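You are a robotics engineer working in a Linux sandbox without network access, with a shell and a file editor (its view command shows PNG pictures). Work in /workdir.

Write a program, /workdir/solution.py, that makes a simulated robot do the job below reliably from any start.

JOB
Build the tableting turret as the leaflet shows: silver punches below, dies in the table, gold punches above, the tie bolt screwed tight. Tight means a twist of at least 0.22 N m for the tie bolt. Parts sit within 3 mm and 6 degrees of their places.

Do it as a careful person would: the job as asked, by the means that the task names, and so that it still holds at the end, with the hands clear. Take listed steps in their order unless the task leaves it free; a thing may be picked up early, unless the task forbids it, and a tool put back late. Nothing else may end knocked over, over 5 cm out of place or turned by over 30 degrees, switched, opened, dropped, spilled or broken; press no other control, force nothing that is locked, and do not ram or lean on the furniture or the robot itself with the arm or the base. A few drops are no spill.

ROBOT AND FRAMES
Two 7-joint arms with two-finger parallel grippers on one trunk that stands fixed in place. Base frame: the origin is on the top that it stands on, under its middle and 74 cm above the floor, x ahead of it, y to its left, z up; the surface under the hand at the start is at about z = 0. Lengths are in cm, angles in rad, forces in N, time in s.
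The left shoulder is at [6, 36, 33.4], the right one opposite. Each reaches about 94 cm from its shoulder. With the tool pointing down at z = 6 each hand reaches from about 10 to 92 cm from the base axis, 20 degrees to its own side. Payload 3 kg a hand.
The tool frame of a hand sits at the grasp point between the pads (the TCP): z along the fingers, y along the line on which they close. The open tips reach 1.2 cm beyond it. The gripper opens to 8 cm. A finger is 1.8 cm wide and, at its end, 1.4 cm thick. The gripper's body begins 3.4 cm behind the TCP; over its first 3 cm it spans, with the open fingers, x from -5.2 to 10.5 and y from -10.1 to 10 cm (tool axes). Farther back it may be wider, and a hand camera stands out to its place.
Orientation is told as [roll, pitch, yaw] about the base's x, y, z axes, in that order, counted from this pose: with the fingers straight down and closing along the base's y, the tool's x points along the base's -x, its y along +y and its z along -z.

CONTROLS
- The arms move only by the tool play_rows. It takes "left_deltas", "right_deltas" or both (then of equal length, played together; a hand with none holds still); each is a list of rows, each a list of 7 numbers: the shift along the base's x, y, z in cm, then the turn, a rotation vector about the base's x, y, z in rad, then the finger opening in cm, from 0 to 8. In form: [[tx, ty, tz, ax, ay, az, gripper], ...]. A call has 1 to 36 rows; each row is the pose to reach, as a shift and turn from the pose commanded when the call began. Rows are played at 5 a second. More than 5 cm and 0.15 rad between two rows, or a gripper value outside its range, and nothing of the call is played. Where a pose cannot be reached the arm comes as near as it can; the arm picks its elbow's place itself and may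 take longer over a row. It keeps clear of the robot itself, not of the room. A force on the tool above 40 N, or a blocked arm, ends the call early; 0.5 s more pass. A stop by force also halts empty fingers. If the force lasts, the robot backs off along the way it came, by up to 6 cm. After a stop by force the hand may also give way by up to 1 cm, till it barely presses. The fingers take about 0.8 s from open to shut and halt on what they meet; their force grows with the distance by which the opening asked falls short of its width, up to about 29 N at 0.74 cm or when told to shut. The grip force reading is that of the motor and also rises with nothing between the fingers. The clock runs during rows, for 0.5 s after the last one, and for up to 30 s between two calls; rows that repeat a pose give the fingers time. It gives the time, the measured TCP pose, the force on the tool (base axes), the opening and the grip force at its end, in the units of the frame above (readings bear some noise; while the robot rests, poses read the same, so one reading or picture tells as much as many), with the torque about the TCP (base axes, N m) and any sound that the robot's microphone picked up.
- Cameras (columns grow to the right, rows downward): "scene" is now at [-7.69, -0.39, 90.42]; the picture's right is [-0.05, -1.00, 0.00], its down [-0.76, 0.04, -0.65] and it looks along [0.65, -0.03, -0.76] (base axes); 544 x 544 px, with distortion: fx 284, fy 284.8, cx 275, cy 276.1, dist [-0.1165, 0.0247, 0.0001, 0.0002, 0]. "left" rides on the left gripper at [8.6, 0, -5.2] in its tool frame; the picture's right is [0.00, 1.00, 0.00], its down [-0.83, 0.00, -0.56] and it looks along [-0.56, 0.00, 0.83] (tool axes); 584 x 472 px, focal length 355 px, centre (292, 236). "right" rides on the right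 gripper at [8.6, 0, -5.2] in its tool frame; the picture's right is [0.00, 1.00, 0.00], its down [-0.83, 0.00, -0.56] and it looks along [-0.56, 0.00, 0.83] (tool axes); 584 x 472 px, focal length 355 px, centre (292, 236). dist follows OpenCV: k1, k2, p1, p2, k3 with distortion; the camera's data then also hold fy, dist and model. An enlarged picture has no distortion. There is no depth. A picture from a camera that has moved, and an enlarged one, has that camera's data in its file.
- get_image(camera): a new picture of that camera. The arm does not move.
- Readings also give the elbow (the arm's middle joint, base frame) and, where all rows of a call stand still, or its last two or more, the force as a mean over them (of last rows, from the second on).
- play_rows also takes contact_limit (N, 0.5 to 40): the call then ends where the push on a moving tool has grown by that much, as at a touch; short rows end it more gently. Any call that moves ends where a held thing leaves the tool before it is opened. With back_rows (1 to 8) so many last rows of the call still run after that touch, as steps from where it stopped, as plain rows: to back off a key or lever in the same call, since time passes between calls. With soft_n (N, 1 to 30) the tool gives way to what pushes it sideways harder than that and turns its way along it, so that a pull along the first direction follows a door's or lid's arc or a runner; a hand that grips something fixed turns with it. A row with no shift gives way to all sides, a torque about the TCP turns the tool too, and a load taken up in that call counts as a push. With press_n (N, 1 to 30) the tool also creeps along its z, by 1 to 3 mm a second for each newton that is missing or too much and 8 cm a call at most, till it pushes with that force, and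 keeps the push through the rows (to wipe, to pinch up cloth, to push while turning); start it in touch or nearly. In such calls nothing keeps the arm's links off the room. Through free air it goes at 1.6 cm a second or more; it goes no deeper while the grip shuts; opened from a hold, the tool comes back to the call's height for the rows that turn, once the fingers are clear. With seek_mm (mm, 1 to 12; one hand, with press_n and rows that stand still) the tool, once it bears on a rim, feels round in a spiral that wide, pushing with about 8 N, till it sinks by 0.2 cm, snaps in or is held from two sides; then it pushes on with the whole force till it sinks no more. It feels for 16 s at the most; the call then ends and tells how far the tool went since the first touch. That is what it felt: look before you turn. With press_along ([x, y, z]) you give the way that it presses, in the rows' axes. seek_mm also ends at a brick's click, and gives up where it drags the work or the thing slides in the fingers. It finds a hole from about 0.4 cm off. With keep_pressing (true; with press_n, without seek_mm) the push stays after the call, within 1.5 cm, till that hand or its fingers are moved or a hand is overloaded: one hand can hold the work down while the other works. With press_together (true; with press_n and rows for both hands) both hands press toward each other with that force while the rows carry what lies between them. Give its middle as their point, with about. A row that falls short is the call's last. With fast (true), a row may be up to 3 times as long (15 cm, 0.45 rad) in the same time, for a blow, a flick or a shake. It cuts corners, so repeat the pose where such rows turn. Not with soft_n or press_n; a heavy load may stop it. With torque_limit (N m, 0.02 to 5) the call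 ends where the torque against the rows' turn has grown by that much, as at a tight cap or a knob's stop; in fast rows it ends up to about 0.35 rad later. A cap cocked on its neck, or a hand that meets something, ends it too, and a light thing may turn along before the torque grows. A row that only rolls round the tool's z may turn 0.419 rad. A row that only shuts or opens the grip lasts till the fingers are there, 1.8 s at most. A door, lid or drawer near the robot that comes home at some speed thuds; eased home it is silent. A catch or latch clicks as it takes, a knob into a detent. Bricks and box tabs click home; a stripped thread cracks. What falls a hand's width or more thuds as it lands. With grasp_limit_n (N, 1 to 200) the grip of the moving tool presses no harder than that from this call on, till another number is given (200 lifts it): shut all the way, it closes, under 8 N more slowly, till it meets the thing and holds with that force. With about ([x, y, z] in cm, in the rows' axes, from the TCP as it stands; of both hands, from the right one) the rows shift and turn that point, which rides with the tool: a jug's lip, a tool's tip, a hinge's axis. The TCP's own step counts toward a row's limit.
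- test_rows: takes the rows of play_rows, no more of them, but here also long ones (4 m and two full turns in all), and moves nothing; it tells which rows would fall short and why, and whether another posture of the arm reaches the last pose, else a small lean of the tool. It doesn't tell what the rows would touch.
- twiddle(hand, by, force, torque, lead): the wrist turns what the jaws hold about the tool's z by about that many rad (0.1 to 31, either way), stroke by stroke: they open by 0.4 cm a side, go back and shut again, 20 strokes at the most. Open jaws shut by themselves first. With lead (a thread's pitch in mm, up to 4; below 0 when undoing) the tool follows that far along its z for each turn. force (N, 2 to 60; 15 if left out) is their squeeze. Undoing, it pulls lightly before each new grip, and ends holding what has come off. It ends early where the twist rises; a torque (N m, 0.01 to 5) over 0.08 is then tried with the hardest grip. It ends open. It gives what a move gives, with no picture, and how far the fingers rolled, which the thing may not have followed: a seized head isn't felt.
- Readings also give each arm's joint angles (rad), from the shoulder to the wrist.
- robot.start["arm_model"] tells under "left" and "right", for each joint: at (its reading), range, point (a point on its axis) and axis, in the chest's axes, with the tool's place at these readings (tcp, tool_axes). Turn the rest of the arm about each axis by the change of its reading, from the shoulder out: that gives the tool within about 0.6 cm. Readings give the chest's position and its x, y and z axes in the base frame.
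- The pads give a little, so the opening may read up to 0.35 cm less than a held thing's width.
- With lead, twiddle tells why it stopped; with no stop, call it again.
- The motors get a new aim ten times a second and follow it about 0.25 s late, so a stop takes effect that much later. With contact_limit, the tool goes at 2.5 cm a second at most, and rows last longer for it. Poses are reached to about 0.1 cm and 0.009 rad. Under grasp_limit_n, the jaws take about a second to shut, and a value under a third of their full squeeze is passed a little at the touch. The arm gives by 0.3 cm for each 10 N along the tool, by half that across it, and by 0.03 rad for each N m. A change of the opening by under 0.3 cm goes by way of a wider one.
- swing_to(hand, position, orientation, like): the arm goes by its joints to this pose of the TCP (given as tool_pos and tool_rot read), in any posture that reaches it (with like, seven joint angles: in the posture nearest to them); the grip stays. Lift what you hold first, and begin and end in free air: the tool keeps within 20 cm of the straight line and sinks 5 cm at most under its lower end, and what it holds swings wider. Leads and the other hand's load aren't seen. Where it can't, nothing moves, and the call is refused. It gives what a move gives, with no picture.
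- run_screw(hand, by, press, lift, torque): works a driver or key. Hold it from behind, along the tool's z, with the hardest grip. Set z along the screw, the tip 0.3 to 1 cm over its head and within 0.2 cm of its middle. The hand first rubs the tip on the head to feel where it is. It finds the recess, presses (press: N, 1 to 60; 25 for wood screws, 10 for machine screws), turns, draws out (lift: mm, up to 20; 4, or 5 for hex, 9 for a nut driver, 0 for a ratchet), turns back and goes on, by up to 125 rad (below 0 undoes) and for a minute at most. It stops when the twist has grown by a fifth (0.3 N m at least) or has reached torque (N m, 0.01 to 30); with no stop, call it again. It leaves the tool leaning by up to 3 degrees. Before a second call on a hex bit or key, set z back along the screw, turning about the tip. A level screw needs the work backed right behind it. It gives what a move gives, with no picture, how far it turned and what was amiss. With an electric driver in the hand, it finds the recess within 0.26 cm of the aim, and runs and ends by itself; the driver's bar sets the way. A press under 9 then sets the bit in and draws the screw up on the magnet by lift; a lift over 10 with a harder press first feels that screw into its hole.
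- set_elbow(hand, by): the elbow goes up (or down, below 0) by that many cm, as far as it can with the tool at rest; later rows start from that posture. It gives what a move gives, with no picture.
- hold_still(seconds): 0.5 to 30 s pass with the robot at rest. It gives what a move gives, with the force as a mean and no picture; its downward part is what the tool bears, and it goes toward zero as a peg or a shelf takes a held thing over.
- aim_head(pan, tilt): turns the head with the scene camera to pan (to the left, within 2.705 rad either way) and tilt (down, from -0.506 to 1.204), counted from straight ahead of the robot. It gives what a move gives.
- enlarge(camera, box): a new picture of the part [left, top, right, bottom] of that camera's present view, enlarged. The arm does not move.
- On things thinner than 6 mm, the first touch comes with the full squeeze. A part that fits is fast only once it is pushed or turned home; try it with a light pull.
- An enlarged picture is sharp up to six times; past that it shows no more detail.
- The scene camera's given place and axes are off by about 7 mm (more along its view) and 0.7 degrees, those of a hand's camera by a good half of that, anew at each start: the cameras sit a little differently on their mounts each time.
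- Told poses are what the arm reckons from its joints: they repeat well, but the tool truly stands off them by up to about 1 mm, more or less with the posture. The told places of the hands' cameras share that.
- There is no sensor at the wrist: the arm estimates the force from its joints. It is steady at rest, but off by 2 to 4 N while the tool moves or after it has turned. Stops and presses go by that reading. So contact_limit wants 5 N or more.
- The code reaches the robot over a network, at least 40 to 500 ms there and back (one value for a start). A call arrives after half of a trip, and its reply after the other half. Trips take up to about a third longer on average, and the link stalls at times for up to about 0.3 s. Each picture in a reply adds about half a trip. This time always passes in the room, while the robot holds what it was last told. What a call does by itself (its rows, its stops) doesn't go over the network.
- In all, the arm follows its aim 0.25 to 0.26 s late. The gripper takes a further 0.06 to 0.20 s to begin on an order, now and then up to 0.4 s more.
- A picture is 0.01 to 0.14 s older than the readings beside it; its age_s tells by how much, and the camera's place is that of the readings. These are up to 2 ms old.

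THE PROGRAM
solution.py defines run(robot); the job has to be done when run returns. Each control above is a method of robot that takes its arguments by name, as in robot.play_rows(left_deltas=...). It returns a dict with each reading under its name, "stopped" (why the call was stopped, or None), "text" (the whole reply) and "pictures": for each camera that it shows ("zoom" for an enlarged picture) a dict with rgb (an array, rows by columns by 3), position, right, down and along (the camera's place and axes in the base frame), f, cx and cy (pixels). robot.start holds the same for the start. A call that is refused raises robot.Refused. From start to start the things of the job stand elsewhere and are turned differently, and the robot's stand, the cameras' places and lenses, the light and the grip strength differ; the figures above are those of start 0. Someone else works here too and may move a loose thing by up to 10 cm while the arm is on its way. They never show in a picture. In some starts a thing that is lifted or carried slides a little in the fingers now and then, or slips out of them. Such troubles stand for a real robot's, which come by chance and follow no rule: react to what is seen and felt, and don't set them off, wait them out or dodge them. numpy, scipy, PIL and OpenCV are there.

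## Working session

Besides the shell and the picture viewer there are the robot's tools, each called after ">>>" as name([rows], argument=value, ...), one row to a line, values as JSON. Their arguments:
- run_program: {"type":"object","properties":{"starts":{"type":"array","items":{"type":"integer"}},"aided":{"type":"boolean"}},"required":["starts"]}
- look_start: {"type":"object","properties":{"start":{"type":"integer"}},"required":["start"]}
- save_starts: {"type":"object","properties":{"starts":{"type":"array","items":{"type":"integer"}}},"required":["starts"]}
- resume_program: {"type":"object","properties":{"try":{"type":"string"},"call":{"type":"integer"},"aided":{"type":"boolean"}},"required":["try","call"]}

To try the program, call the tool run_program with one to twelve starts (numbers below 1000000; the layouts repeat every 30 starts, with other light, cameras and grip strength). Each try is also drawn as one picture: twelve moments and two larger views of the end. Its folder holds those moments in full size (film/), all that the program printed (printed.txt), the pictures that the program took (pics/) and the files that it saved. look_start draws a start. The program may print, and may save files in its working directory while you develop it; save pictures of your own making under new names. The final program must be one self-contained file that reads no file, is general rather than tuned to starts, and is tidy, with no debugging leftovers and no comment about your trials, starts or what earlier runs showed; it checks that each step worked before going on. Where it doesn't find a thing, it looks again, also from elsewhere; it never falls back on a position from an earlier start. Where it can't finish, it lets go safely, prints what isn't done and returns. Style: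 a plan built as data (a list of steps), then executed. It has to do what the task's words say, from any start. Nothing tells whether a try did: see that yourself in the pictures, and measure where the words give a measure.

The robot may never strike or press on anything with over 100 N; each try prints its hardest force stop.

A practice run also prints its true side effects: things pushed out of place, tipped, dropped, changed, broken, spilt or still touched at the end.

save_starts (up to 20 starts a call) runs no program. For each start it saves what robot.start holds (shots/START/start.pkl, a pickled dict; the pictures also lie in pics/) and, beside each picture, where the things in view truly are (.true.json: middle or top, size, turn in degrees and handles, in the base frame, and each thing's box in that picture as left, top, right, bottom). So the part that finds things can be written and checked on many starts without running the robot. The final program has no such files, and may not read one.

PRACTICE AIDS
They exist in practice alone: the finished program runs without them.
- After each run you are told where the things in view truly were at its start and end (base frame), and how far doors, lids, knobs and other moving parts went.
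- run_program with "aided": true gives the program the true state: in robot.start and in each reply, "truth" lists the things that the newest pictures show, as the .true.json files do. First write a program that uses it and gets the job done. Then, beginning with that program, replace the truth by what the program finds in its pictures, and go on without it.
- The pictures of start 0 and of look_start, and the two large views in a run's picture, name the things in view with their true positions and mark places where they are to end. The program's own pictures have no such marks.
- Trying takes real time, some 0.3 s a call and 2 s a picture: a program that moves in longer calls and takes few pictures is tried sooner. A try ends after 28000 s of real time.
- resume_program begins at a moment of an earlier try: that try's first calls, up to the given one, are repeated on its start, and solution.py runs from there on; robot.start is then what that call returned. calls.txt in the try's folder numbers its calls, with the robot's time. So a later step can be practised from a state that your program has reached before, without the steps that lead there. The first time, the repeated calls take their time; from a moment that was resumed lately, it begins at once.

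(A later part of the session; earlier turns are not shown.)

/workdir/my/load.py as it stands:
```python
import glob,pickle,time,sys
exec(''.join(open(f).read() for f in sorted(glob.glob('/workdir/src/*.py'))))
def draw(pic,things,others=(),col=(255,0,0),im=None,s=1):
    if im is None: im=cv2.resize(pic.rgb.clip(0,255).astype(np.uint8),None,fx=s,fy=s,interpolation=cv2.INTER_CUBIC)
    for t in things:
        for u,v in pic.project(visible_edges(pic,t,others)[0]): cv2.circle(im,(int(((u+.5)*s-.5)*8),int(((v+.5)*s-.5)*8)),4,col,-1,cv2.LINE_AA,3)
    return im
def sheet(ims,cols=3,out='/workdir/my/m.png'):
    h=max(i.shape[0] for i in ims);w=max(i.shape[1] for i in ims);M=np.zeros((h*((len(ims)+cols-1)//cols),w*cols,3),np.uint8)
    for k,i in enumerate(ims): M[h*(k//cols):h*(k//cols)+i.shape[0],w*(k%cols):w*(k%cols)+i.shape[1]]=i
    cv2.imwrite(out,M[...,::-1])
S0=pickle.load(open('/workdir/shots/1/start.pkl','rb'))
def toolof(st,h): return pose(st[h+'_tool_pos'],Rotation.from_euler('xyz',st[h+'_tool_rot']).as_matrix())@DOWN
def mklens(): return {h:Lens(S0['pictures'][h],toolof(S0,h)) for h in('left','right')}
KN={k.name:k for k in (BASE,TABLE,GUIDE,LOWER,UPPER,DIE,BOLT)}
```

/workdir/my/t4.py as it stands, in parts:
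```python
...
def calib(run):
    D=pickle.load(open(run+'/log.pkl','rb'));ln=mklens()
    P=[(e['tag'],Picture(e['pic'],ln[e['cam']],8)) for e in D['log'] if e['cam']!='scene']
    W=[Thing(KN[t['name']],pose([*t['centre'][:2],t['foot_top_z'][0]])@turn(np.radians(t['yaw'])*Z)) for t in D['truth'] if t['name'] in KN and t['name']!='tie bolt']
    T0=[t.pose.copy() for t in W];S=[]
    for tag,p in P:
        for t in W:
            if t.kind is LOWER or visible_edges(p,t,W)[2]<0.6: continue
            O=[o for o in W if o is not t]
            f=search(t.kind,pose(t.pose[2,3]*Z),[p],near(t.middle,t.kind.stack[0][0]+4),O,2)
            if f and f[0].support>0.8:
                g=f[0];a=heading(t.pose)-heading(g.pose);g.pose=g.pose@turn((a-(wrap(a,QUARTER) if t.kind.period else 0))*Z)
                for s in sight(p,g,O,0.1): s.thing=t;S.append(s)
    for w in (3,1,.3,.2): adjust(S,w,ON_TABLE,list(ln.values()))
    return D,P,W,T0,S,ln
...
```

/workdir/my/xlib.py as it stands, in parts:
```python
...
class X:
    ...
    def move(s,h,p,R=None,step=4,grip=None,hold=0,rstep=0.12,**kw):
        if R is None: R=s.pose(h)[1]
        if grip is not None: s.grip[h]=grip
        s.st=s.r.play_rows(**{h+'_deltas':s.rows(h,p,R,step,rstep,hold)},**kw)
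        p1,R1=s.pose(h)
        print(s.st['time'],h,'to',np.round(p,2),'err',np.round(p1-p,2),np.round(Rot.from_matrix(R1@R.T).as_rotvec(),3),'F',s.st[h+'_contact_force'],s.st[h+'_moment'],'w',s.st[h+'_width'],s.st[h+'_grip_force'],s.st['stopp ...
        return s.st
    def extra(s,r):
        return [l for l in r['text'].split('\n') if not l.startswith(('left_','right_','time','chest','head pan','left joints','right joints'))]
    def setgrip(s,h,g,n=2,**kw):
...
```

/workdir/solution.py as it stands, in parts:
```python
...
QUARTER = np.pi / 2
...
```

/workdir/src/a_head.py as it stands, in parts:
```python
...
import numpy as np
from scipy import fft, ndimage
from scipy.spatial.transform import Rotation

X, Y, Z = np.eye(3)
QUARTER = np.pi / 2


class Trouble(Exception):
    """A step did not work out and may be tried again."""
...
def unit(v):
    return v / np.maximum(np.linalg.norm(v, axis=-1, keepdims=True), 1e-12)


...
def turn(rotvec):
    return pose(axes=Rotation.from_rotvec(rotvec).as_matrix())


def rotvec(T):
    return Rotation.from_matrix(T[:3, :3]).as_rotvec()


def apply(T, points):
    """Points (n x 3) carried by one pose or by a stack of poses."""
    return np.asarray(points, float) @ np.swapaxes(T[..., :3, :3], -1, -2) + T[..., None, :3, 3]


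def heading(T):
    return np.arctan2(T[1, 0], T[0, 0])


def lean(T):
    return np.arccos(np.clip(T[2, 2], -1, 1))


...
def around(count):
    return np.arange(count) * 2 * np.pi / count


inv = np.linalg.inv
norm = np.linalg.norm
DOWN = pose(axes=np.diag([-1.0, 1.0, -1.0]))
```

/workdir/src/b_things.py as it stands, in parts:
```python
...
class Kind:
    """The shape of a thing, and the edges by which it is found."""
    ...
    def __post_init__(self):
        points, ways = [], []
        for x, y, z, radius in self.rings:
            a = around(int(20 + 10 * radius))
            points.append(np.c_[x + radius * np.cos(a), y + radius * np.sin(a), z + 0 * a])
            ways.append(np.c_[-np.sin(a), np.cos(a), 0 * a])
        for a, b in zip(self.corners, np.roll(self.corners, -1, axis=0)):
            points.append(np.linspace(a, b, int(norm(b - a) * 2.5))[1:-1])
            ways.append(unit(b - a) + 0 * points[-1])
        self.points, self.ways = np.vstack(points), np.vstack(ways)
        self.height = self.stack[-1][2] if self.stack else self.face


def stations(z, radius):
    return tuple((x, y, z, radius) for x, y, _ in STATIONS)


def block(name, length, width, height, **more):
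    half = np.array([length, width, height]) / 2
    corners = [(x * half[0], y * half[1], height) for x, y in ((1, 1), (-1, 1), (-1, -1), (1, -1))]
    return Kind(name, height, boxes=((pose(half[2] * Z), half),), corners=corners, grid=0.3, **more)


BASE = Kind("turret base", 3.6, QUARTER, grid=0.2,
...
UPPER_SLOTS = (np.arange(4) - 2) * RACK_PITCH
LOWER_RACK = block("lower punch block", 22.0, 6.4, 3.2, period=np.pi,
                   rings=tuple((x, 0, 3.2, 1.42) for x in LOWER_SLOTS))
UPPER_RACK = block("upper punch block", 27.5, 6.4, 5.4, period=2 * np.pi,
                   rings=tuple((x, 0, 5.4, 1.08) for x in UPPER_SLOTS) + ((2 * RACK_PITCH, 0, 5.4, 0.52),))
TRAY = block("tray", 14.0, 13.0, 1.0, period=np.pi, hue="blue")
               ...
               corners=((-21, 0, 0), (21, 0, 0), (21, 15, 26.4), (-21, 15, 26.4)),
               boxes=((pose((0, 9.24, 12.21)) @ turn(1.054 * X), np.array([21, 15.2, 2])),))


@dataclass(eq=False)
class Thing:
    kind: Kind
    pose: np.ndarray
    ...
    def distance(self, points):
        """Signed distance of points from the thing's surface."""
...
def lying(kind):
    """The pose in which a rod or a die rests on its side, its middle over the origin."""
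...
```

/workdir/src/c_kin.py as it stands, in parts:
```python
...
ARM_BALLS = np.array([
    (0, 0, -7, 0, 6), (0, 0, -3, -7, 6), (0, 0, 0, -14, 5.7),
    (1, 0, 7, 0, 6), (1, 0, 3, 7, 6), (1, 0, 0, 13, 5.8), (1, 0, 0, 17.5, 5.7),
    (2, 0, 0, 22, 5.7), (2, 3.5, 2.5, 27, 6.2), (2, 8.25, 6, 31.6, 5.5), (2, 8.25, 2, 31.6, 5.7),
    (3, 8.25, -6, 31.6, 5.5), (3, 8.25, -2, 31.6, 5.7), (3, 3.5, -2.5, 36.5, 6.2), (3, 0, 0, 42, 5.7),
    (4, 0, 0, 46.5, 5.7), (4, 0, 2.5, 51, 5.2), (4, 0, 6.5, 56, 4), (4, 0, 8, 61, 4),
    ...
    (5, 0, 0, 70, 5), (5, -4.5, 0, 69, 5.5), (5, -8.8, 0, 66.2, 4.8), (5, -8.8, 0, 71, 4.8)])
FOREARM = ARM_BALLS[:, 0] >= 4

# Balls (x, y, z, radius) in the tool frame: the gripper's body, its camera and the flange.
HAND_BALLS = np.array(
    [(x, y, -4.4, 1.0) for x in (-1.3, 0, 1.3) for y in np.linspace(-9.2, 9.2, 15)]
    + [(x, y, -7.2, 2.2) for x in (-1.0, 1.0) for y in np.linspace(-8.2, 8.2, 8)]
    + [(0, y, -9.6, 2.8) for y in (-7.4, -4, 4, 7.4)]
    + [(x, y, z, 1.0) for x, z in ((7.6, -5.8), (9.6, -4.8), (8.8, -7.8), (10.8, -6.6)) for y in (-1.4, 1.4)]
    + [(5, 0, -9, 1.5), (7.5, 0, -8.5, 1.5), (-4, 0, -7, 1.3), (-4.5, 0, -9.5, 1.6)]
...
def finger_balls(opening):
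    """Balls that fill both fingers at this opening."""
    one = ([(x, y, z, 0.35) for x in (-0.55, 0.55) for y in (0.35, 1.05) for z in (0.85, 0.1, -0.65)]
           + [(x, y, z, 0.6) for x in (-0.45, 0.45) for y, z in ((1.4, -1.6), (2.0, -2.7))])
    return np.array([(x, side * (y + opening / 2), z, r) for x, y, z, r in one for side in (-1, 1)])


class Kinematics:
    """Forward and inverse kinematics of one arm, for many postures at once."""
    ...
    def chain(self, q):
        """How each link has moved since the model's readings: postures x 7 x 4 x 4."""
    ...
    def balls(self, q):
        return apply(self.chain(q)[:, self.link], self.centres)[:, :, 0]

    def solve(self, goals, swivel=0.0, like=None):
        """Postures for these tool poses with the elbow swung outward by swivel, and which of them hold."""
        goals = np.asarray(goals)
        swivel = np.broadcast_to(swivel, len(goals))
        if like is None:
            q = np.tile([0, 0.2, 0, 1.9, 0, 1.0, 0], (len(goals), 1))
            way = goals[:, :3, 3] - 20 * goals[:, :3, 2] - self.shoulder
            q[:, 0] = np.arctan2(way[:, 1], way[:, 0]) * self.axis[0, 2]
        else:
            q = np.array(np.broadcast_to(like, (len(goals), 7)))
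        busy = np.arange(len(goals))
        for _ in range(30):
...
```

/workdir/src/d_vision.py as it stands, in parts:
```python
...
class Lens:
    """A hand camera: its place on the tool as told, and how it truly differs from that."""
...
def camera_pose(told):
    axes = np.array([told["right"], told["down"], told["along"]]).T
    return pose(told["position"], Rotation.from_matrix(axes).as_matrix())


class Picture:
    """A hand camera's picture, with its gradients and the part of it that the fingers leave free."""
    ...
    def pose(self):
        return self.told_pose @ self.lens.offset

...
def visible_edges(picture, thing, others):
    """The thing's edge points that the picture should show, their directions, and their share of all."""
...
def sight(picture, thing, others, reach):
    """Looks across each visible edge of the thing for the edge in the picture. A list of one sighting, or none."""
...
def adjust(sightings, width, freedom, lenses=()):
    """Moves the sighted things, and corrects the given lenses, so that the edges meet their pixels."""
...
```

View /workdir/my/m.png

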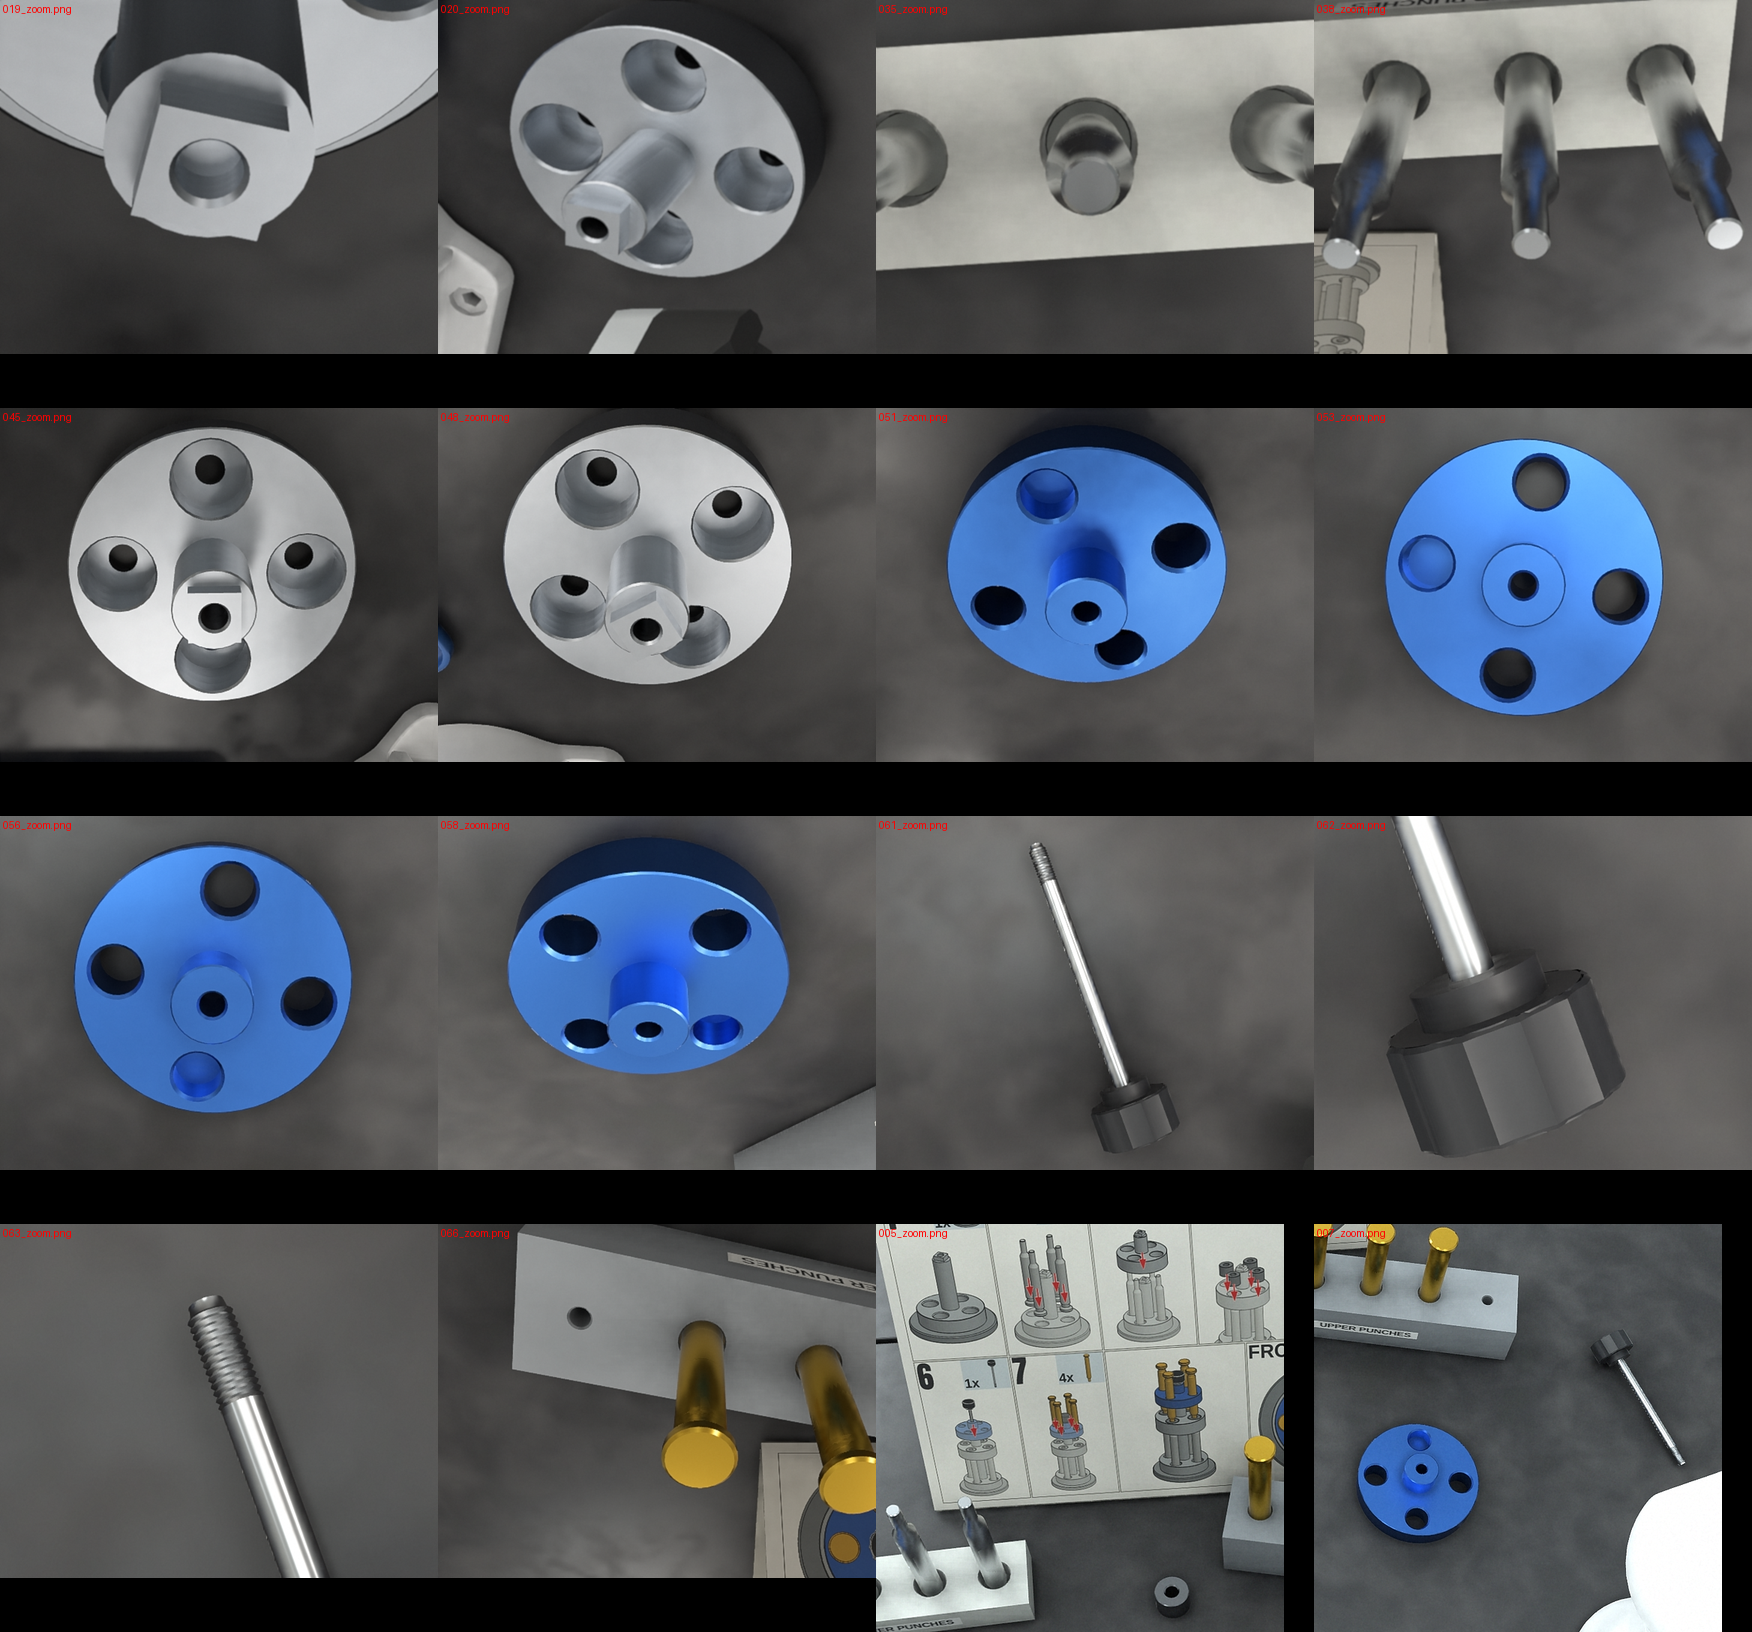

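```bash
cd /workdir; python - <<'E'
exec(open('my/load.py').read())
m=S0['arm_model']['right'];print(np.round(m['range'],2),np.round(m['axis'],2),m['at'])
for h in('left','right'):
  K=Kinematics(S0['arm_model'][h],S0['chest position'])
  for sw in(-.5,0,.5):
    q,ok=K.solve([pose([55,K.side*36,20])@DOWN],sw);print(h,sw,q.round(2),ok,K.balls(q)[0,10].round(1))
print(mklens()['left'].told_mount.round(3))
E
```

```text
[[-2.86  2.86]
 [-1.73  1.73]
 [-2.86  2.86]
 [ 0.1   3.04]
 [-2.86  2.86]
 [-0.58  3.12]
 [-3.65  2.08]] [[ 0.    0.    1.  ]
 [-0.34  0.94  0.  ]
 [ 0.16  0.06  0.99]
 [-0.43  0.9   0.02]
 [ 0.8   0.39 -0.46]
 [-0.43  0.9  -0.  ]
 [-0.   -0.   -1.  ]] [0.34523, 0.1693, 0.09652, 1.87553, -0.0185, 1.09781, 0.44907]
left -0.5 [[ 1.5   0.5  -1.51  2.37  0.68  0.86 -0.49]] [ True] [15.3 19.2 59.9]
left 0 [[ 0.    0.03  0.    2.41 -0.    0.7   0.  ]] [ True] [15.1 34.  64.8]
left 0.5 [[-1.5   0.5   1.51  2.37 -0.68  0.86  0.49]] [ True] [15.3 49.3 61.8]
right -0.5 [[ 1.5   0.5  -1.51  2.37  0.68  0.86 -0.49]] [ True] [ 15.3 -19.2  59.9]
right 0 [[-0.    0.03  0.    2.41 -0.    0.7  -0.  ]] [ True] [ 15.2 -34.   64.7]
right 0.5 [[-1.5   0.5   1.51  2.37 -0.68  0.86  0.49]] [ True] [ 15.3 -49.3  61.8]
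[[ 0.00e+00 -8.27e-01 -5.62e-01  8.67e+00]
 [ 1.00e+00  1.00e-03 -1.00e-03 -1.30e-01]
 [ 2.00e-03 -5.62e-01  8.27e-01 -5.23e+00]
 [ 0.00e+00  0.00e+00  0.00e+00  1.00e+00]]
```

```bash
cd /workdir; python - <<'E'
import re
s=open('src/b_things.py').read()
s=s.replace('''        self.points, self.ways = np.vstack(points), np.vstack(ways)
        self.height = self.stack[-1][2] if self.stack else self.face
''','''        self.points, self.ways = np.vstack(points), np.vstack(ways)
        self.height = self.stack[-1][2] if self.stack else self.face
        self.radius = max([r for r, _, _ in self.stack] + [norm(T[:3, 3]) + norm(half) for T, half in self.boxes])
        self.size = np.hypot(self.radius, self.height / 2)
        self.balls = np.array([ball for section in self.stack for ball in fill(*section)]).reshape(-1, 4)


def fill(radius, bottom, top):
    """Balls (x, y, z, radius) that stand for a round section."""
    r = min(radius, (top - bottom) / 2)
    return [((radius - r) * np.cos(a), (radius - r) * np.sin(a), z, r)
            for z in np.linspace(bottom + r, top - r, int(np.ceil((top - bottom - 2 * r) / 1.3 + 0.99)))
            for a in around(1 if r == radius else int(4 + 2 * radius))]
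''')
s=s.replace("        points, ways = [], []\n","        points, ways = [np.empty((0, 3))], [np.empty((0, 3))]\n")
s=s.replace('''22.0, 6.4, 3.2, period=np.pi,
                   rings=tuple((x, 0, 3.2, 1.42)''','''22.4, 6.5, 3.0, period=np.pi,
                   rings=tuple((x, 0, 3.0, 1.42)''').replace('27.5, 6.4, 5.4','27.8, 6.5, 5.35').replace('(x, 0, 5.4, 1.08)','(x, 0, 5.35, 1.08)').replace('0, 5.4, 0.52','0, 5.35, 0.52')
s=s.replace('''               boxes=((pose((0, 9.24, 12.21)) @ turn(1.054 * X), np.array([21, 15.2, 2])),))
''','''               boxes=((pose((0, 9.24, 12.21)) @ turn(1.054 * X), np.array([21, 15.2, 2])),))
BEHIND_LEAFLET = Kind("what the leaflet hides", 0.0, boxes=((pose((0, 27, 13)), np.array([24, 11, 13])),))
POLE = Kind("head pole", 0.0, stack=((5.5, 0, 1.5),),
            boxes=((pose((1.5, 0, 4.5)), np.array([5, 2.6, 4.5])), (pose((-6, 0, 50)), np.array([9, 4, 50]))))
PEDESTAL = Kind("arm pedestal", 0.0, stack=((10, 0, 5), (8.5, 5, 14), (7.5, 14, 39)))
''')
open('src/b_things.py','w').write(s)
E
cat > src/e_motion.py <<'E'
# ---------------------------------------------------------------- moving

HAND_MARGIN, ARM_MARGIN, SWING_MARGIN, OTHER_ARM_MARGIN = 0.3, 1.5, 2.5, 7.0
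SWIVELS = (0.0, 0.35, -0.35, 0.7, -0.7, 1.1)


def gaps(centres, radii, things):
    """The room round each ball, to the bench and to these things, as far as it matters."""
    radii = np.broadcast_to(radii, centres.shape[:-1])
    room = np.minimum(centres[..., 2] - radii, SWING_MARGIN)
    for thing in things:
        near = norm(centres - thing.middle, axis=-1) - radii < thing.kind.size + SWING_MARGIN
        if near.any():
            room[near] = np.minimum(room[near], thing.distance(centres[near]) - radii[near])
    return room


def hand_balls(opening, load=None, hold=None):
    """Balls in the tool frame for the hand, and for a thing of the kind load that it holds so."""
    balls = [finger_balls(opening), HAND_BALLS + [0, 0, 0, HAND_MARGIN]]
    if load:
        balls.append(np.c_[apply(inv(hold), load.balls[:, :3]), load.balls[:, 3]])
    return np.vstack(balls)


def hand_room(tools, balls, things):
    return gaps(apply(tools, balls[:, :3]), balls[:, 3], things).min(-1)


class Arm:
    """One arm with its hand and camera."""

    def __init__(self, name, robot, things):
        self.name, self.robot, self.things = name, robot, things
        self.kinematics = Kinematics(robot.start["arm_model"][name], robot.start["chest position"])
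        self.side = self.kinematics.side
        self.other = None
        self.held, self.hold = None, None       # the thing in the hand, and the tool's pose in its frame
        self.read(robot.start)
        self.aim, self.opening = self.tool, 8.0
        self.lens = Lens(robot.start["pictures"][name], self.tool)
        self.parking = self.kinematics.solve([pose((40, 52 * self.side, 45)) @ DOWN])[0][0]

    def read(self, reply):
        position, angles, self.q, self.force, self.width = (
            np.array(reply[f"{self.name}_{key}"], float)
            for key in ("tool_pos", "tool_rot", "joint angles", "contact_force", "width"))
        self.tool = pose(position, Rotation.from_euler("xyz", angles).as_matrix()) @ DOWN
        if self.held:
            self.held.pose = self.tool @ inv(self.hold)

    def call(self, control, **arguments):
        reply = getattr(self.robot, control)(**arguments)
        self.read(reply)
        self.other.read(reply)
        return reply

    # -- where there is room

    def obstacles(self, *but):
        return [thing for thing in self.things if thing is not self.held and thing not in but]

    def balls(self):
        return hand_balls(max(self.opening, self.width), self.held and self.held.kind, self.hold)

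    def arm_room(self, q, things, other_q):
        """The room round the links in these postures: to the things, the other arm and the arm itself."""
        hand = apply(self.kinematics.tool(q), [(0, 0, 0), (0, 7, -7), (0, -7, -7), (7, 0, -7), (-3, 0, -13)])
        centres = np.concatenate([self.kinematics.balls(q), hand], axis=1)
        radii = np.r_[ARM_BALLS[:, 4], np.full(hand.shape[1], 5.0)]
        room = gaps(centres[:, OUTER:len(ARM_BALLS)], ARM_BALLS[OUTER:, 4] + ARM_MARGIN, things).min(1)
        other = np.r_[self.other.kinematics.balls(other_q[None])[0, ::2],
                      apply(self.other.kinematics.tool(other_q[None])[0], [(0, 6, -5), (0, -6, -5)])]
        apart = norm(centres[:, OUTER:, None] - other, axis=-1).min(2) - radii[OUTER:] - 6 - OTHER_ARM_MARGIN
        folded = norm(hand[:, :, None] - centres[:, None, :OUTER + 3], axis=-1).min(2) - 11 - 2 * ARM_MARGIN
        return np.minimum(room, np.minimum(apart.min(1), folded.min(1)))

    def rate(self, paths, things):
        """For runs of tool poses (runs x poses x 4 x 4): what each costs the arm, and its postures."""
        count, length = paths.shape[:2]
        costs, postures = np.full(count, np.inf), np.zeros((count, length, 7))
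        wrists = paths[..., :3, 3] - 21 * paths[..., :3, 2] - self.kinematics.shoulder
        for swivel in SWIVELS:
            runs = np.flatnonzero((costs > abs(swivel)) & (norm(wrists, axis=-1).max(1) < 81))
            q = np.zeros((len(runs), 0, 7))
            for k in range(length):
                step, ok = self.kinematics.solve(paths[runs, k], swivel, q[:, -1] if k else None)
                if k:
                    ok &= np.abs(step - q[:, -1]).max(1, initial=0) < 0.9
                runs, q = runs[ok], np.concatenate([q, step[:, None]], axis=1)[ok]
            room = self.arm_room(q.reshape(-1, 7), things, self.other.parking).reshape(-1, length).min(1)
            cost = np.where(room > 0, abs(swivel) + self.kinematics.strain(q).max(1) + tightness(room), np.inf)
            better = cost < costs[runs]
            costs[runs[better]], postures[runs[better]] = cost[better], q[better]
        return costs, postures

    # -- going places

    def swing_is_free(self, start, end, slope):
        """Whether the way between two postures is free, with a margin that grows from both its ends."""
        q = np.linspace(start, end, int(6 + 25 * np.abs(end - start).max()))
        tools, things = self.kinematics.tool(q), self.obstacles()
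        room = np.minimum(hand_room(tools, self.balls(), things), self.arm_room(q, things, self.other.q))
        gone = np.r_[0, np.cumsum(norm(np.diff(tools[:, :3, 3], axis=0), axis=1))]
        needed = np.minimum(min(room[0], 0) + slope * gone, min(room[-1], 0) + slope * (gone[-1] - gone))
        inside = np.abs(tools[:, 1, 3]).max() < BENCH[1, 1] + 5
        return inside and bool((room >= np.minimum(needed, 8 * slope) - 1e-6).all())

    def route(self, goal):
        """Postures that lead to the goal posture through free air, or None."""
        ends = np.array([self.q, goal])
        nodes = list(ends)
        for q, tool in zip(ends, self.kinematics.tool(ends)):
            inward = unit((np.array([45, 25 * self.side, 0]) - tool[:3, 3]) * [1, 1, 0])
            vias = [pose(up * Z + back * inward) @ tool for up in (4, 9, 16, 25, 36) for back in (0, 0.4 * up + 2)]
            found, ok = self.kinematics.solve(vias, self.kinematics.swivel(q), q)
            nodes += list(found[ok])
        found, ok = self.kinematics.solve([pose((x, y * self.side, 48)) @ DOWN for x in (35, 58) for y in (5, 36)])
        nodes = np.array(nodes + list(found[ok]))
        for slope in (0.3, 0.12):
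            lengths = norm((nodes[:, None] - nodes) * [3, 3, 2, 2, 1, 1, 0.5], axis=-1) + 0.3
            free = set()
            while True:
                before = csgraph.dijkstra(lengths, indices=0, return_predecessors=True)[1]
                if before[1] < 0:
                    break
                way = [1]
                while way[0]:
                    way.insert(0, before[way[0]])
                for a, b in set(zip(way, way[1:])) - free:
                    if not self.swing_is_free(nodes[a], nodes[b], slope):
                        lengths[a, b] = lengths[b, a] = np.inf
                        break
                    free.add((a, b))
                else:
                    return nodes[way[1:]]
        return None

    def swing(self, goal):
        """Goes by the joints to a posture, in as many pieces as keep the tool near its straight way."""
        way = self.kinematics.tool(np.linspace(self.q, goal, 9))
        bow = way[:, :3, 3] - np.linspace(way[0, :3, 3], way[-1, :3, 3], 9)
        if norm(bow, axis=1).max() > 14 or bow[:, 2].min() < -3 or np.abs(goal - self.q).max() > 2.6:
            self.swing((self.q + goal) / 2)
            return self.swing(goal)
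        try:
            reply = self.call("swing_to", hand=self.name, position=way[-1, :3, 3].tolist(),
                              orientation=roll_pitch_yaw(way[-1] @ DOWN), like=goal.tolist())
        except self.robot.Refused as refusal:
            raise Trouble(f"the {self.name} arm would not swing there: {refusal}") from None
        self.arrive(way[-1], reply)
        if reply["stopped"]:
            raise Trouble(f"the {self.name} arm was stopped on its way: {reply['stopped']}")

    def travel(self, goal):
        if np.abs(goal - self.q).max() < 0.005:
            return
        if goal is not self.parking:
            self.other.park()
        way = self.route(goal)
        if way is None:
            raise Trouble(f"there is no free way for the {self.name} arm")
        for posture in way:
            self.swing(posture)

    def park(self):
        if norm((self.tool - self.kinematics.tool(self.parking[None])[0])[:3, 3]) > 1:
            self.travel(self.parking)

    def arrive(self, goal, reply):
        """Notes the pose from which the next rows count, and tells whether the goal was reached."""
        reached = not reply["stopped"] and norm((goal - self.tool)[:3, 3]) < 0.4
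        self.aim = goal if reached else self.tool
        return reached

    def line(self, goal, speed=10.0, **options):
        """Moves the tool straight to a pose at so many cm a second, and tells whether it got there."""
        move = np.r_[(goal - self.aim)[:3, 3], rotvec(goal @ inv(self.aim))]
        count = int(np.clip(np.ceil(max(5 * norm(move[:3]) / speed, 10 * norm(move[3:]))), 1, 36))
        rows = [[*(move * k / count).tolist(), self.opening] for k in range(1, count + 1)]
        return self.arrive(goal, self.call("play_rows", **{f"{self.name}_deltas": rows}, **options))

    def stay(self, count, **options):
        return self.call("play_rows", **{f"{self.name}_deltas": [[0.0] * 6 + [self.opening]] * count}, **options)

    def fingers(self, opening):
        self.opening = float(np.clip(opening, 0, 8))
        self.stay(2)

    def picture(self, points=None):
        """A new picture; if points are given, an enlarged one of the part that holds them."""
        size = self.lens.size
        low, high = np.zeros(2), size
        if points is not None:
            seen = apply(inv(self.tool @ self.lens.mount), points)
            pixels = self.lens.centre + self.lens.f * seen[:, :2] / np.maximum(seen[:, 2:], 1)
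            half = size / 2 * np.clip((np.ptp(pixels, axis=0) / size).max(), 1 / 4, 1)
            middle = np.clip((pixels.min(0) + pixels.max(0)) / 2, half, size - half)
            low, high = middle - half, middle + half
        if high[0] - low[0] > 0.8 * size[0]:
            told = self.robot.get_image(camera=self.name)["pictures"][self.name]
        else:
            told = self.robot.enlarge(camera=self.name, box=[int(v) for v in (*low, *high)])["pictures"]["zoom"]
        return Picture(told, self.lens, self.width)


def tightness(room):
    return 0.6 * np.exp(-2 * np.maximum(room, 0))


E
python - <<'E'
s=open('/workdir/src/a_head.py').read()
s=s.replace("from scipy import fft, ndimage\n","from scipy import fft, ndimage\nfrom scipy.sparse import csgraph\n")
s=s.replace('''def lean(T):''','''def roll_pitch_yaw(T):
    level = turn(-heading(T) * Z) @ T
    return [float(a) for a in (np.arctan2(-level[1, 2], level[1, 1]), np.arctan2(-level[2, 0], level[0, 0]), heading(T))]


def lean(T):''')
s=s.replace("QUARTER = np.pi / 2\n","QUARTER = np.pi / 2\nBENCH = np.array([[-5.0, -62.0], [108.0, 62.0]])        # the part of the bench that the hands can reach\n")
open('/workdir/src/a_head.py','w').write(s)
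s=open('/workdir/src/c_kin.py').read()
s=s.replace("FOREARM = ARM_BALLS[:, 0] >= 4\n","OUTER = 6                   # the balls from this one on stand clear of the arm's own pedestal\n")
s=s.replace('''    def solve(self''','''    def swivel(self, q):
        return np.arcsin(np.clip(-self.side * self.chain(q[None])[0, 3, 2, :3] @ self.axis[3], -1, 1))

    def strain(self, q):
        """A cost for postures near the ends of the joints' ranges."""
        return (np.exp((self.low - q) / 0.15) + np.exp((q - self.high) / 0.15)).sum(-1) + 0.1 * np.abs(q[..., 4])

    def solve(self''')
s=s.replace("        goals = np.asarray(goals)\n","        goals = np.asarray(goals).reshape(-1, 4, 4)\n")
open('/workdir/src/c_kin.py','w').write(s)
E
```

```text
(no output)
```

```bash
cd /workdir; cat > src/f_grasp.py <<'E'
# ---------------------------------------------------------------- choosing a grasp

SPINS = np.array([turn(angle * Z) for angle in around(24)])
STAND_OFF = 7.0             # from this far back the hand's camera has the grasp point in its middle
HOVER = 4.0                 # a held part waits this far above its hole
PLAY = 1.4                  # the fingers open this much wider than what they close on


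@dataclass(eq=False)
class Hold:
    """A way to hold a part."""
    tool: np.ndarray            # the tool's pose in the part's frame
    width: float
    cost: float = 0.0
    short: float = 0.0          # held so, the part has to be let go this far above its seat
    wide: float = 0.0           # the widest section that the fingers pass on their way

    @property
    def opening(self):
        return max(self.width, self.wide) + PLAY


def holds(floor, width, degrees, cost=0.0, **more):
    """Holds across a round section, the fingers above the height floor, at these tilts of the tool."""
    return [Hold(pose((floor + max(1.2 * np.cos(t), -np.cos(t)) + 0.9 * abs(np.sin(t))) * Z) @ turn(t * Y) @ DOWN,
                 width, cost + 1.5 * abs(np.sin(2 * t)), **more) for t in np.radians(degrees)]


HOLDS = {
    BASE: holds(9.6, 3.0, (0, 15, 30, 45, -15)),
    TABLE: holds(4.3, 3.0, (0, 15, 30, 45, -15)),
    GUIDE: holds(2.4, 3.0, (0, 15, 30, 45, -15)),
    DIE: holds(1.3, 3.0, (0, 10, -10), short=1.1) + holds(0.3, 3.0, (0, 15, 30, 45, -15), 0.1),
    LOWER: holds(11.3, 1.0, (0,)) + holds(8.4, 1.9, (60, 75, 90), 1.0),
    UPPER: holds(10.1, 1.9, (0,), wide=2.54) + holds(11.8, 2.54, (0, 15, 30, 45, -15), 0.5),
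    BOLT: holds(9.2, 0.8, (90,), short=2.8),
}


def rate_holds(arm, choices, places, lift, things):
    """What it costs to take or leave a part at a place, for each hold and each spin about the part's axis."""
    tools = np.array([place @ SPINS @ hold.tool for hold, place in zip(choices, places)])
    paths = np.stack([tools @ pose(-back * Z) for back in (STAND_OFF, 4, 2, 0)]
                     + [pose(up * Z) @ tools for up in (lift / 2, lift)], axis=2)
    room = np.array([hand_room(path, hand_balls(hold.opening), things).min(1) for hold, path in zip(choices, paths)])
    costs, postures = np.full(room.shape, np.inf), np.zeros(room.shape + (3, 7))
    costs[room > 0], postures[room > 0] = arm.rate(paths[room > 0][:, (0, 3, 5)], things)
    return costs + tightness(room), postures


E
cat > my/build.sh <<'E'
#!/bin/bash
cd /workdir; cat src/*.py "$@" > solution.py; python -c "import ast;ast.parse(open('solution.py').read())"
E
chmod +x my/build.sh
cat > my/e1.py <<'E'
import pickle
KN={k.name:k for k in (BASE,TABLE,GUIDE,LOWER,UPPER,DIE,BOLT)}
class Spy:
    def __init__(s,r): s.r=r; s.start=r.start; s.Refused=r.Refused; s.truth=r.start.get('truth'); s.log=[]; s.tag=''; s.n=0
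    def __getattr__(s,k):
        def f(**a):
            r=getattr(s.r,k)(**a); s.n+=1
            if r.get('truth'): s.truth=r['truth']
            if k in('get_image','enlarge'): s.log.append(dict(tag=s.tag,n=s.n,cam=a['camera'],pic=list(r['pictures'].values())[0],truth=r.get('truth'),st=s.st))
            elif 'time' in r:
                s.st={k:v for k,v in r.items() if k not in('pictures','truth')}
                ex=[l for l in r['text'].split('\n') if not l.startswith(('left_','right_','time','chest','head pan'))]
                if ex or r['stopped']: print('      #',s.n,r['time'],k,r['stopped'],ex)
            return r
        return f
def r2(v,n=2): return np.round(v,n).tolist()
def run(robot):
    R=Spy(robot); W=[Thing(POLE,pose())]+[Thing(PEDESTAL,pose((6,y,0))) for y in(36,-36)]
    L,Rt=Arm('left',R,W),Arm('right',R,W); L.other,Rt.other=Rt,L; arms=[L,Rt]
    tr=R.truth
    P={k:[Thing(k,pose([*t['centre'][:2],t['foot_top_z'][0]])@turn(np.radians(t['yaw'])*Z)) for t in tr if t['name']==k.name] for k in KN.values()}
    far=P[BASE][0].pose[0,3]>50
    for k,rk in((LOWER,LOWER_RACK),(UPPER,UPPER_RACK)):
        c=np.array([t.pose[:3,3] for t in P[k]]);d=c[3]-c[0];c=c.mean(0) if k is LOWER else c[2]
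        P[rk]=[Thing(rk,pose([*c[:2],0])@turn(np.arctan2(d[1],d[0])*Z))]
    T=pose((49,0,0))@turn(QUARTER*Z) if far else pose((51,0,0))@turn(-QUARTER*Z)
    W+=[Thing(LEAFLET,T),Thing(BEHIND_LEAFLET,T)]+sum(P.values(),[])
    bolt=P[BOLT][0]; bolt.pose=pose([*bolt.pose[:2,3],0])@lying(BOLT)
    def true(thing):
        c=[t for t in R.truth if t['name']==thing.kind.name]
        if not c: return None
        t=min(c,key=lambda t:norm(t['centre']-thing.middle)); return t['centre'],t['yaw'],t['tilt'],t['foot_top_z']
    def say(a,w,G=None):
        G=a.aim if G is None else G
        print('  ',R.n,R.st['time'],w,r2(G[:3,3]),'err',r2((a.tool-G)[:3,3]),r2(rotvec(a.tool@inv(G)),3),'F',r2(a.force,1),'w',a.width,R.st[a.name+'_grip_force'])
    for a in arms: a.line(pose((45-a.tool[2,3])*Z)@a.tool,20)
    S=[]
    for a in arms:
        rack=max(P[LOWER_RACK]+P[UPPER_RACK],key=lambda t:a.side*t.pose[1,3]); R.tag='cal'
        az=np.arctan2(rack.pose[1,3]-36*a.side,rack.pose[0,3]-6)
        for d,z in((1.6,24),(0,40),(0,24),(-1.6,24),(-3.1,24)):
            G=pose([*rack.pose[:2,3],z])@turn((az+a.side*d)*Z)@DOWN
            c,q=a.rate(G[None,None],W)
            if not np.isfinite(c[0]): print('no view',d);continue
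            a.travel(q[0,0]); say(a,'cal'); p=a.picture()
            for t in W:
                if t.kind not in(BASE,TABLE,GUIDE,UPPER,DIE,LOWER_RACK,UPPER_RACK) or visible_edges(p,t,W)[2]<0.5: continue
                O=[o for o in W if o is not t]; g=Thing(t.kind,t.pose.copy())
                if fit(g,[p],O,1.0,np.array([3,3,.5,1e-5,1e-5,.3]))>0.7:
                    for s in sight(p,g,O,0.1): s.thing=t;S.append(s)
                print('     ',t.kind.name,round(g.support,2),r2((g.pose-t.pose)[:3,3]))
    for w in (3,1,.3,.2): adjust(S,w,ON_TABLE,[a.lens for a in arms])
    for a in arms: print(a.name,r2(a.lens.error*[1,1,1,100,100,100,100]))
    base=P[BASE][0]; seats={base:np.eye(4)}
    def box(t,g=0.8): return np.vstack([apply(t.pose,t.kind.points)+d for d in np.r_[np.eye(3),-np.eye(3)]*g])
    def install(thing,seat,anchor,depth,lift,pick=None):
        k=thing.kind; print(k.name); hs=HOLDS[k] if pick is None else [HOLDS[k][pick]]; best=(np.inf,)
        for a in arms:
            O=a.obstacles(thing)
            c1,q1=rate_holds(a,hs,[thing.pose]*len(hs),lift,O)
            c2,q2=rate_holds(a,hs,[base.pose@seat@pose(h.short*Z) for h in hs],depth+HOVER-min(h.short for h in hs),O)
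            n=6 if k.period else 1
            c=c1+np.tile(c2.reshape(len(hs),-1,n).min(1),24//n)+np.array([[h.cost] for h in hs])
            i,j=np.unravel_index(c.argmin(),c.shape)
            if c[i,j]<best[0]: best=(c[i,j],a,hs[i],j,q1[i,j])
        cost,a,h,j,q=best; print('  ',a.name,round(cost,2),HOLDS[k].index(h),j)
        a.travel(q[0]); a.fingers(h.opening); R.tag='pre '+k.name
        p=a.picture(box(thing)); O=a.obstacles(thing)
        fit(thing,[p],O,0.4); print('   seen',round(thing.support,2),r2(thing.middle),round(np.degrees(heading(thing.pose)),1),true(thing))
        G=thing.pose@SPINS[j]@h.tool
        a.line(G@pose(-2.5*Z)); say(a,'near'); a.line(G,contact_limit=10); say(a,'at',G)
        a.fingers(0); say(a,'shut')
        H=inv(thing.pose)@a.tool; off=apply(inv(H),[[0,0,H[2,3]]])[0]; print('   off',r2(off))
        a.held,a.hold=thing,(SPINS[j]@h.tool if k in(LOWER,BOLT) else H@pose(off[1]*Y))
        a.line(pose(lift*Z)@a.aim,6); say(a,'lift')
        hh=Hold(a.hold,h.width,wide=h.wide)
        c2,q2=rate_holds(a,[hh],[base.pose@seat@pose(h.short*Z)],depth+HOVER-h.short,O)
        if k.period: c2[0,np.arange(24)%6>0]=np.inf
        j=c2[0].argmin(); print('   put',round(c2[0,j],2),j)
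        a.travel(q2[0,j,2]); say(a,'hover'); R.tag='hover '+k.name
        p=a.picture(np.vstack([box(anchor)]))
        old=anchor.pose; fit(anchor,[p],W,0.3,np.array([1,1,.1,1e-5,1e-5,.1])); print('   anchor',round(anchor.support,2),r2((anchor.pose-old)[:3,3]),r2(anchor.middle),round(np.degrees(heading(anchor.pose)),1),true(anchor))
        if anchor.support<0.4: anchor.pose=old
        B=anchor.pose@inv(seats[anchor]); B[2,3]=0
        for t,s in seats.items(): t.pose=B@s
        g=Thing(k,thing.pose.copy()); fit(g,[p],[],0.3,np.array([.3,.3,.3,.02,.02,.05])); print('   held',round(g.support,2),r2((inv(a.tool)@g.pose-inv(a.hold))[:3,3]),r2(rotvec(g.pose@inv(thing.pose)),3),r2(thing.middle),round(np.degrees(heading(thing.pose)),1),true(thing))
        G=base.pose@seat@SPINS[j]@a.hold
        a.line(pose((depth+0.5)*Z)@G,5); say(a,'entry')
        ok=a.line(pose(max(depth-0.7,h.short)*Z)@G,1,contact_limit=8); say(a,'in',G)
        if ok and depth-0.7>h.short: ok=a.line(pose((h.short-(0 if h.short else 0.6))*Z)@G,2,contact_limit=8); say(a,'down',G)
        if a.tool[2,3]-G[2,3]-h.short>0.45 and k is not UPPER:
            a.stay(3,press_n=12,seek_mm=3,press_along=[0,0,-1]); a.aim=a.tool; say(a,'seek',G)
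        a.held=None; a.fingers(h.opening); say(a,'open',G)
        thing.pose=base.pose@seat; seats[thing]=seat
        a.line(a.aim@pose(-STAND_OFF*Z)); say(a,'back'); R.tag='after '+k.name
        a.picture(); print('   RESULT',r2(thing.middle),true(thing),true(base))
    try:
        for t,s in zip(P[LOWER],STATIONS): install(t,pose(s+1.2*Z),base,2.4,3.5)
        table,guide=P[TABLE][0],P[GUIDE][0]
        install(table,pose(12.44*Z),base,2.2,3)
        for t,s in zip(P[DIE],STATIONS): install(t,pose(s+13.22*Z),table,2.22,3)
        install(guide,pose(19.44*Z),table,0.7,3)
    finally:
        pickle.dump(dict(log=R.log,lens={a.name:a.lens.error for a in arms},W=[(t.kind.name,t.pose) for t in W]),open('log.pkl','wb'))
E
my/build.sh my/e1.py
cat > my/mock.py <<'E'
# kinematic stand-in for the robot: no physics, blank pictures
class Mock:
    class Refused(Exception): pass
    def __init__(s,n):
        import json
        s.start=pickle.load(open(f'/workdir/shots/{n}/start.pkl','rb'))
        s.start['truth']=json.load(open(f'/workdir/shots/{n}/pics/000_scene.true.json'))['things']
        s.st={k:v for k,v in s.start.items() if k!='pictures'}; s.st['text']=''
        s.K={h:Kinematics(s.start['arm_model'][h],s.start['chest position']) for h in('left','right')}
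        s.M={h:inv(toolof(s.st,h))@camera_pose(s.start['pictures'][h]) for h in s.K}; s.calls=0
    def put(s,h,T,q):
        s.st=dict(s.st); s.st[h+'_tool_pos']=T[:3,3].tolist(); s.st[h+'_tool_rot']=roll_pitch_yaw(T@DOWN); s.st[h+'_joint angles']=list(q); s.calls+=1; s.st['time']+=2; return s.st
    def swing_to(s,hand,position,orientation,like):
        T=pose(position,Rotation.from_euler('xyz',orientation).as_matrix())@DOWN
        assert np.allclose(T,s.K[hand].tool(np.array([like]))[0],atol=1e-3)
        return s.put(hand,T,like)
    def play_rows(s,left_deltas=None,right_deltas=None,**k):
        h,r=('left',left_deltas[-1]) if left_deltas else('right',right_deltas[-1]); T=toolof(s.st,h)
        T=pose(T[:3,3]+r[:3],(turn(r[3:6])@T)[:3,:3]); q=np.array(s.st[h+'_joint angles'])
        q,ok=s.K[h].solve([T],s.K[h].swivel(q),q)
        if not ok[0]: print('MOCK: row out of reach',h,T[:3,3])
        s.put(h,T,q[0]); s.st[h+'_width']=r[6] if r[6]>0 else getattr(s,'shut',lambda h:0)(h); return s.st
    def get_image(s,camera):
        C=toolof(s.st,camera)@s.M[camera]; p=dict(s.start['pictures'][camera],position=C[:3,3],right=C[:3,0],down=C[:3,1],along=C[:3,2]); p['rgb']=p['rgb']*0
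        return dict(pictures={camera:p},truth=s.start['truth'])
    def enlarge(s,camera,box): return dict(pictures={'zoom':s.get_image(camera)['pictures'][camera]},truth=s.start['truth'])
E
time python - <<'E' | grep -v "^      " | cut -c1-150 | tail -70
exec(open('/workdir/my/load.py').read());exec(open('/workdir/my/mock.py').read());exec(open('/workdir/my/e1.py').read())
import os;os.chdir('/tmp');run(Mock(1))
E
```

```text
   4 8.0 cal [41.98, 26.07, 24.0] err [0.0, 0.0, 0.0] [0.0, 0.0, 0.0] F [0.0, 0.0, 0.0] w 8.0 0.1
   6 10.0 cal [41.97, 26.07, 40.0] err [0.0, 0.0, 0.0] [-0.0, -0.0, -0.0] F [0.0, 0.0, 0.0] w 8.0 0.1
   8 12.0 cal [41.97, 26.07, 24.0] err [0.0, 0.0, 0.0] [-0.0, -0.0, -0.0] F [0.0, 0.0, 0.0] w 8.0 0.1
   10 14.0 cal [41.98, 26.08, 24.0] err [0.0, 0.0, 0.0] [0.0, 0.0, 0.0] F [0.0, 0.0, 0.0] w 8.0 0.1
   12 16.0 cal [41.98, 26.07, 24.0] err [0.0, 0.0, 0.0] [0.0, -0.0, -0.0] F [0.0, 0.0, 0.0] w 8.0 0.1
   17 24.0 cal [43.5, -16.1, 24.0] err [0.0, 0.0, 0.0] [0.0, -0.0, 0.0] F [0.0, 0.0, 0.0] w 8.0 0.0
   19 26.0 cal [43.5, -16.1, 40.0] err [0.0, 0.0, 0.0] [-0.0, 0.0, 0.0] F [0.0, 0.0, 0.0] w 8.0 0.0
   21 28.0 cal [43.5, -16.1, 24.0] err [0.0, 0.0, 0.0] [-0.0, 0.0, -0.0] F [0.0, 0.0, 0.0] w 8.0 0.0
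   23 30.0 cal [43.5, -16.1, 24.0] err [0.0, 0.0, 0.0] [0.0, -0.0, 0.0] F [0.0, 0.0, 0.0] w 8.0 0.0
   25 32.0 cal [43.5, -16.1, 24.0] err [0.0, 0.0, 0.0] [-0.0, 0.0, -0.0] F [0.0, 0.0, 0.0] w 8.0 0.0Traceback (most recent call last):
  File "<stdin>", line 2, in <module>
  File "<string>", line 52, in run
  File "<string>", line 523, in adjust
    return _nx.concatenate(arrs, 0, dtype=dtype, casting=casting)
           ~~~~~~~~~~~~~~~^^^^^^^^^^^^^^^^^^^^^^^^^^^^^^^^^^^^^^^
ValueError: need at least one array to concatenate

real	0m2.836s
user	0m2.775s
sys	0m0.124s
```

```bash
cd /workdir; sed -i 's/    for w in (3,1,.3,.2): adjust/    for w in (3,1,.3,.2)*bool(S): adjust/' my/e1.py; my/build.sh my/e1.py; time python - <<'E' | grep -v "^      \| err \|seen\|anchor\|held\|RESULT\|off" | cut -c1-150 | tail -70
exec(open('/workdir/my/load.py').read());exec(open('/workdir/my/mock.py').read());exec(open('/workdir/my/e1.py').read())
import os;os.chdir('/tmp');run(Mock(1))
E
```

```text
left [0.0, 0.0, 0.0, 0.0, 0.0, 0.0, 0.0]
right [0.0, 0.0, 0.0, 0.0, 0.0, 0.0, 0.0]
lower punch
   left 0.61 0 3
   put 0.15 21
lower punch
   right 0.45 0 10
   put 0.08 8
lower punch
   right 0.09 0 10
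   put 0.06 2
lower punch
   right 0.29 0 10
   put 0.28 8
die table
   right 0.97 4 16
   put 0.07 6
ring die
   left 1.49 0 23
   put 0.54 2
ring die
   right 1.97 2 1
   put 0.42 19
ring die
   left 3.43 2 12
   put 0.97 9
ring die
   left 2.0 1 19
   put 0.91 23
punch guide
   left 0.21 0 20
   put 0.19 6
real	0m16.524s
user	0m16.481s
sys	0m0.211s
```

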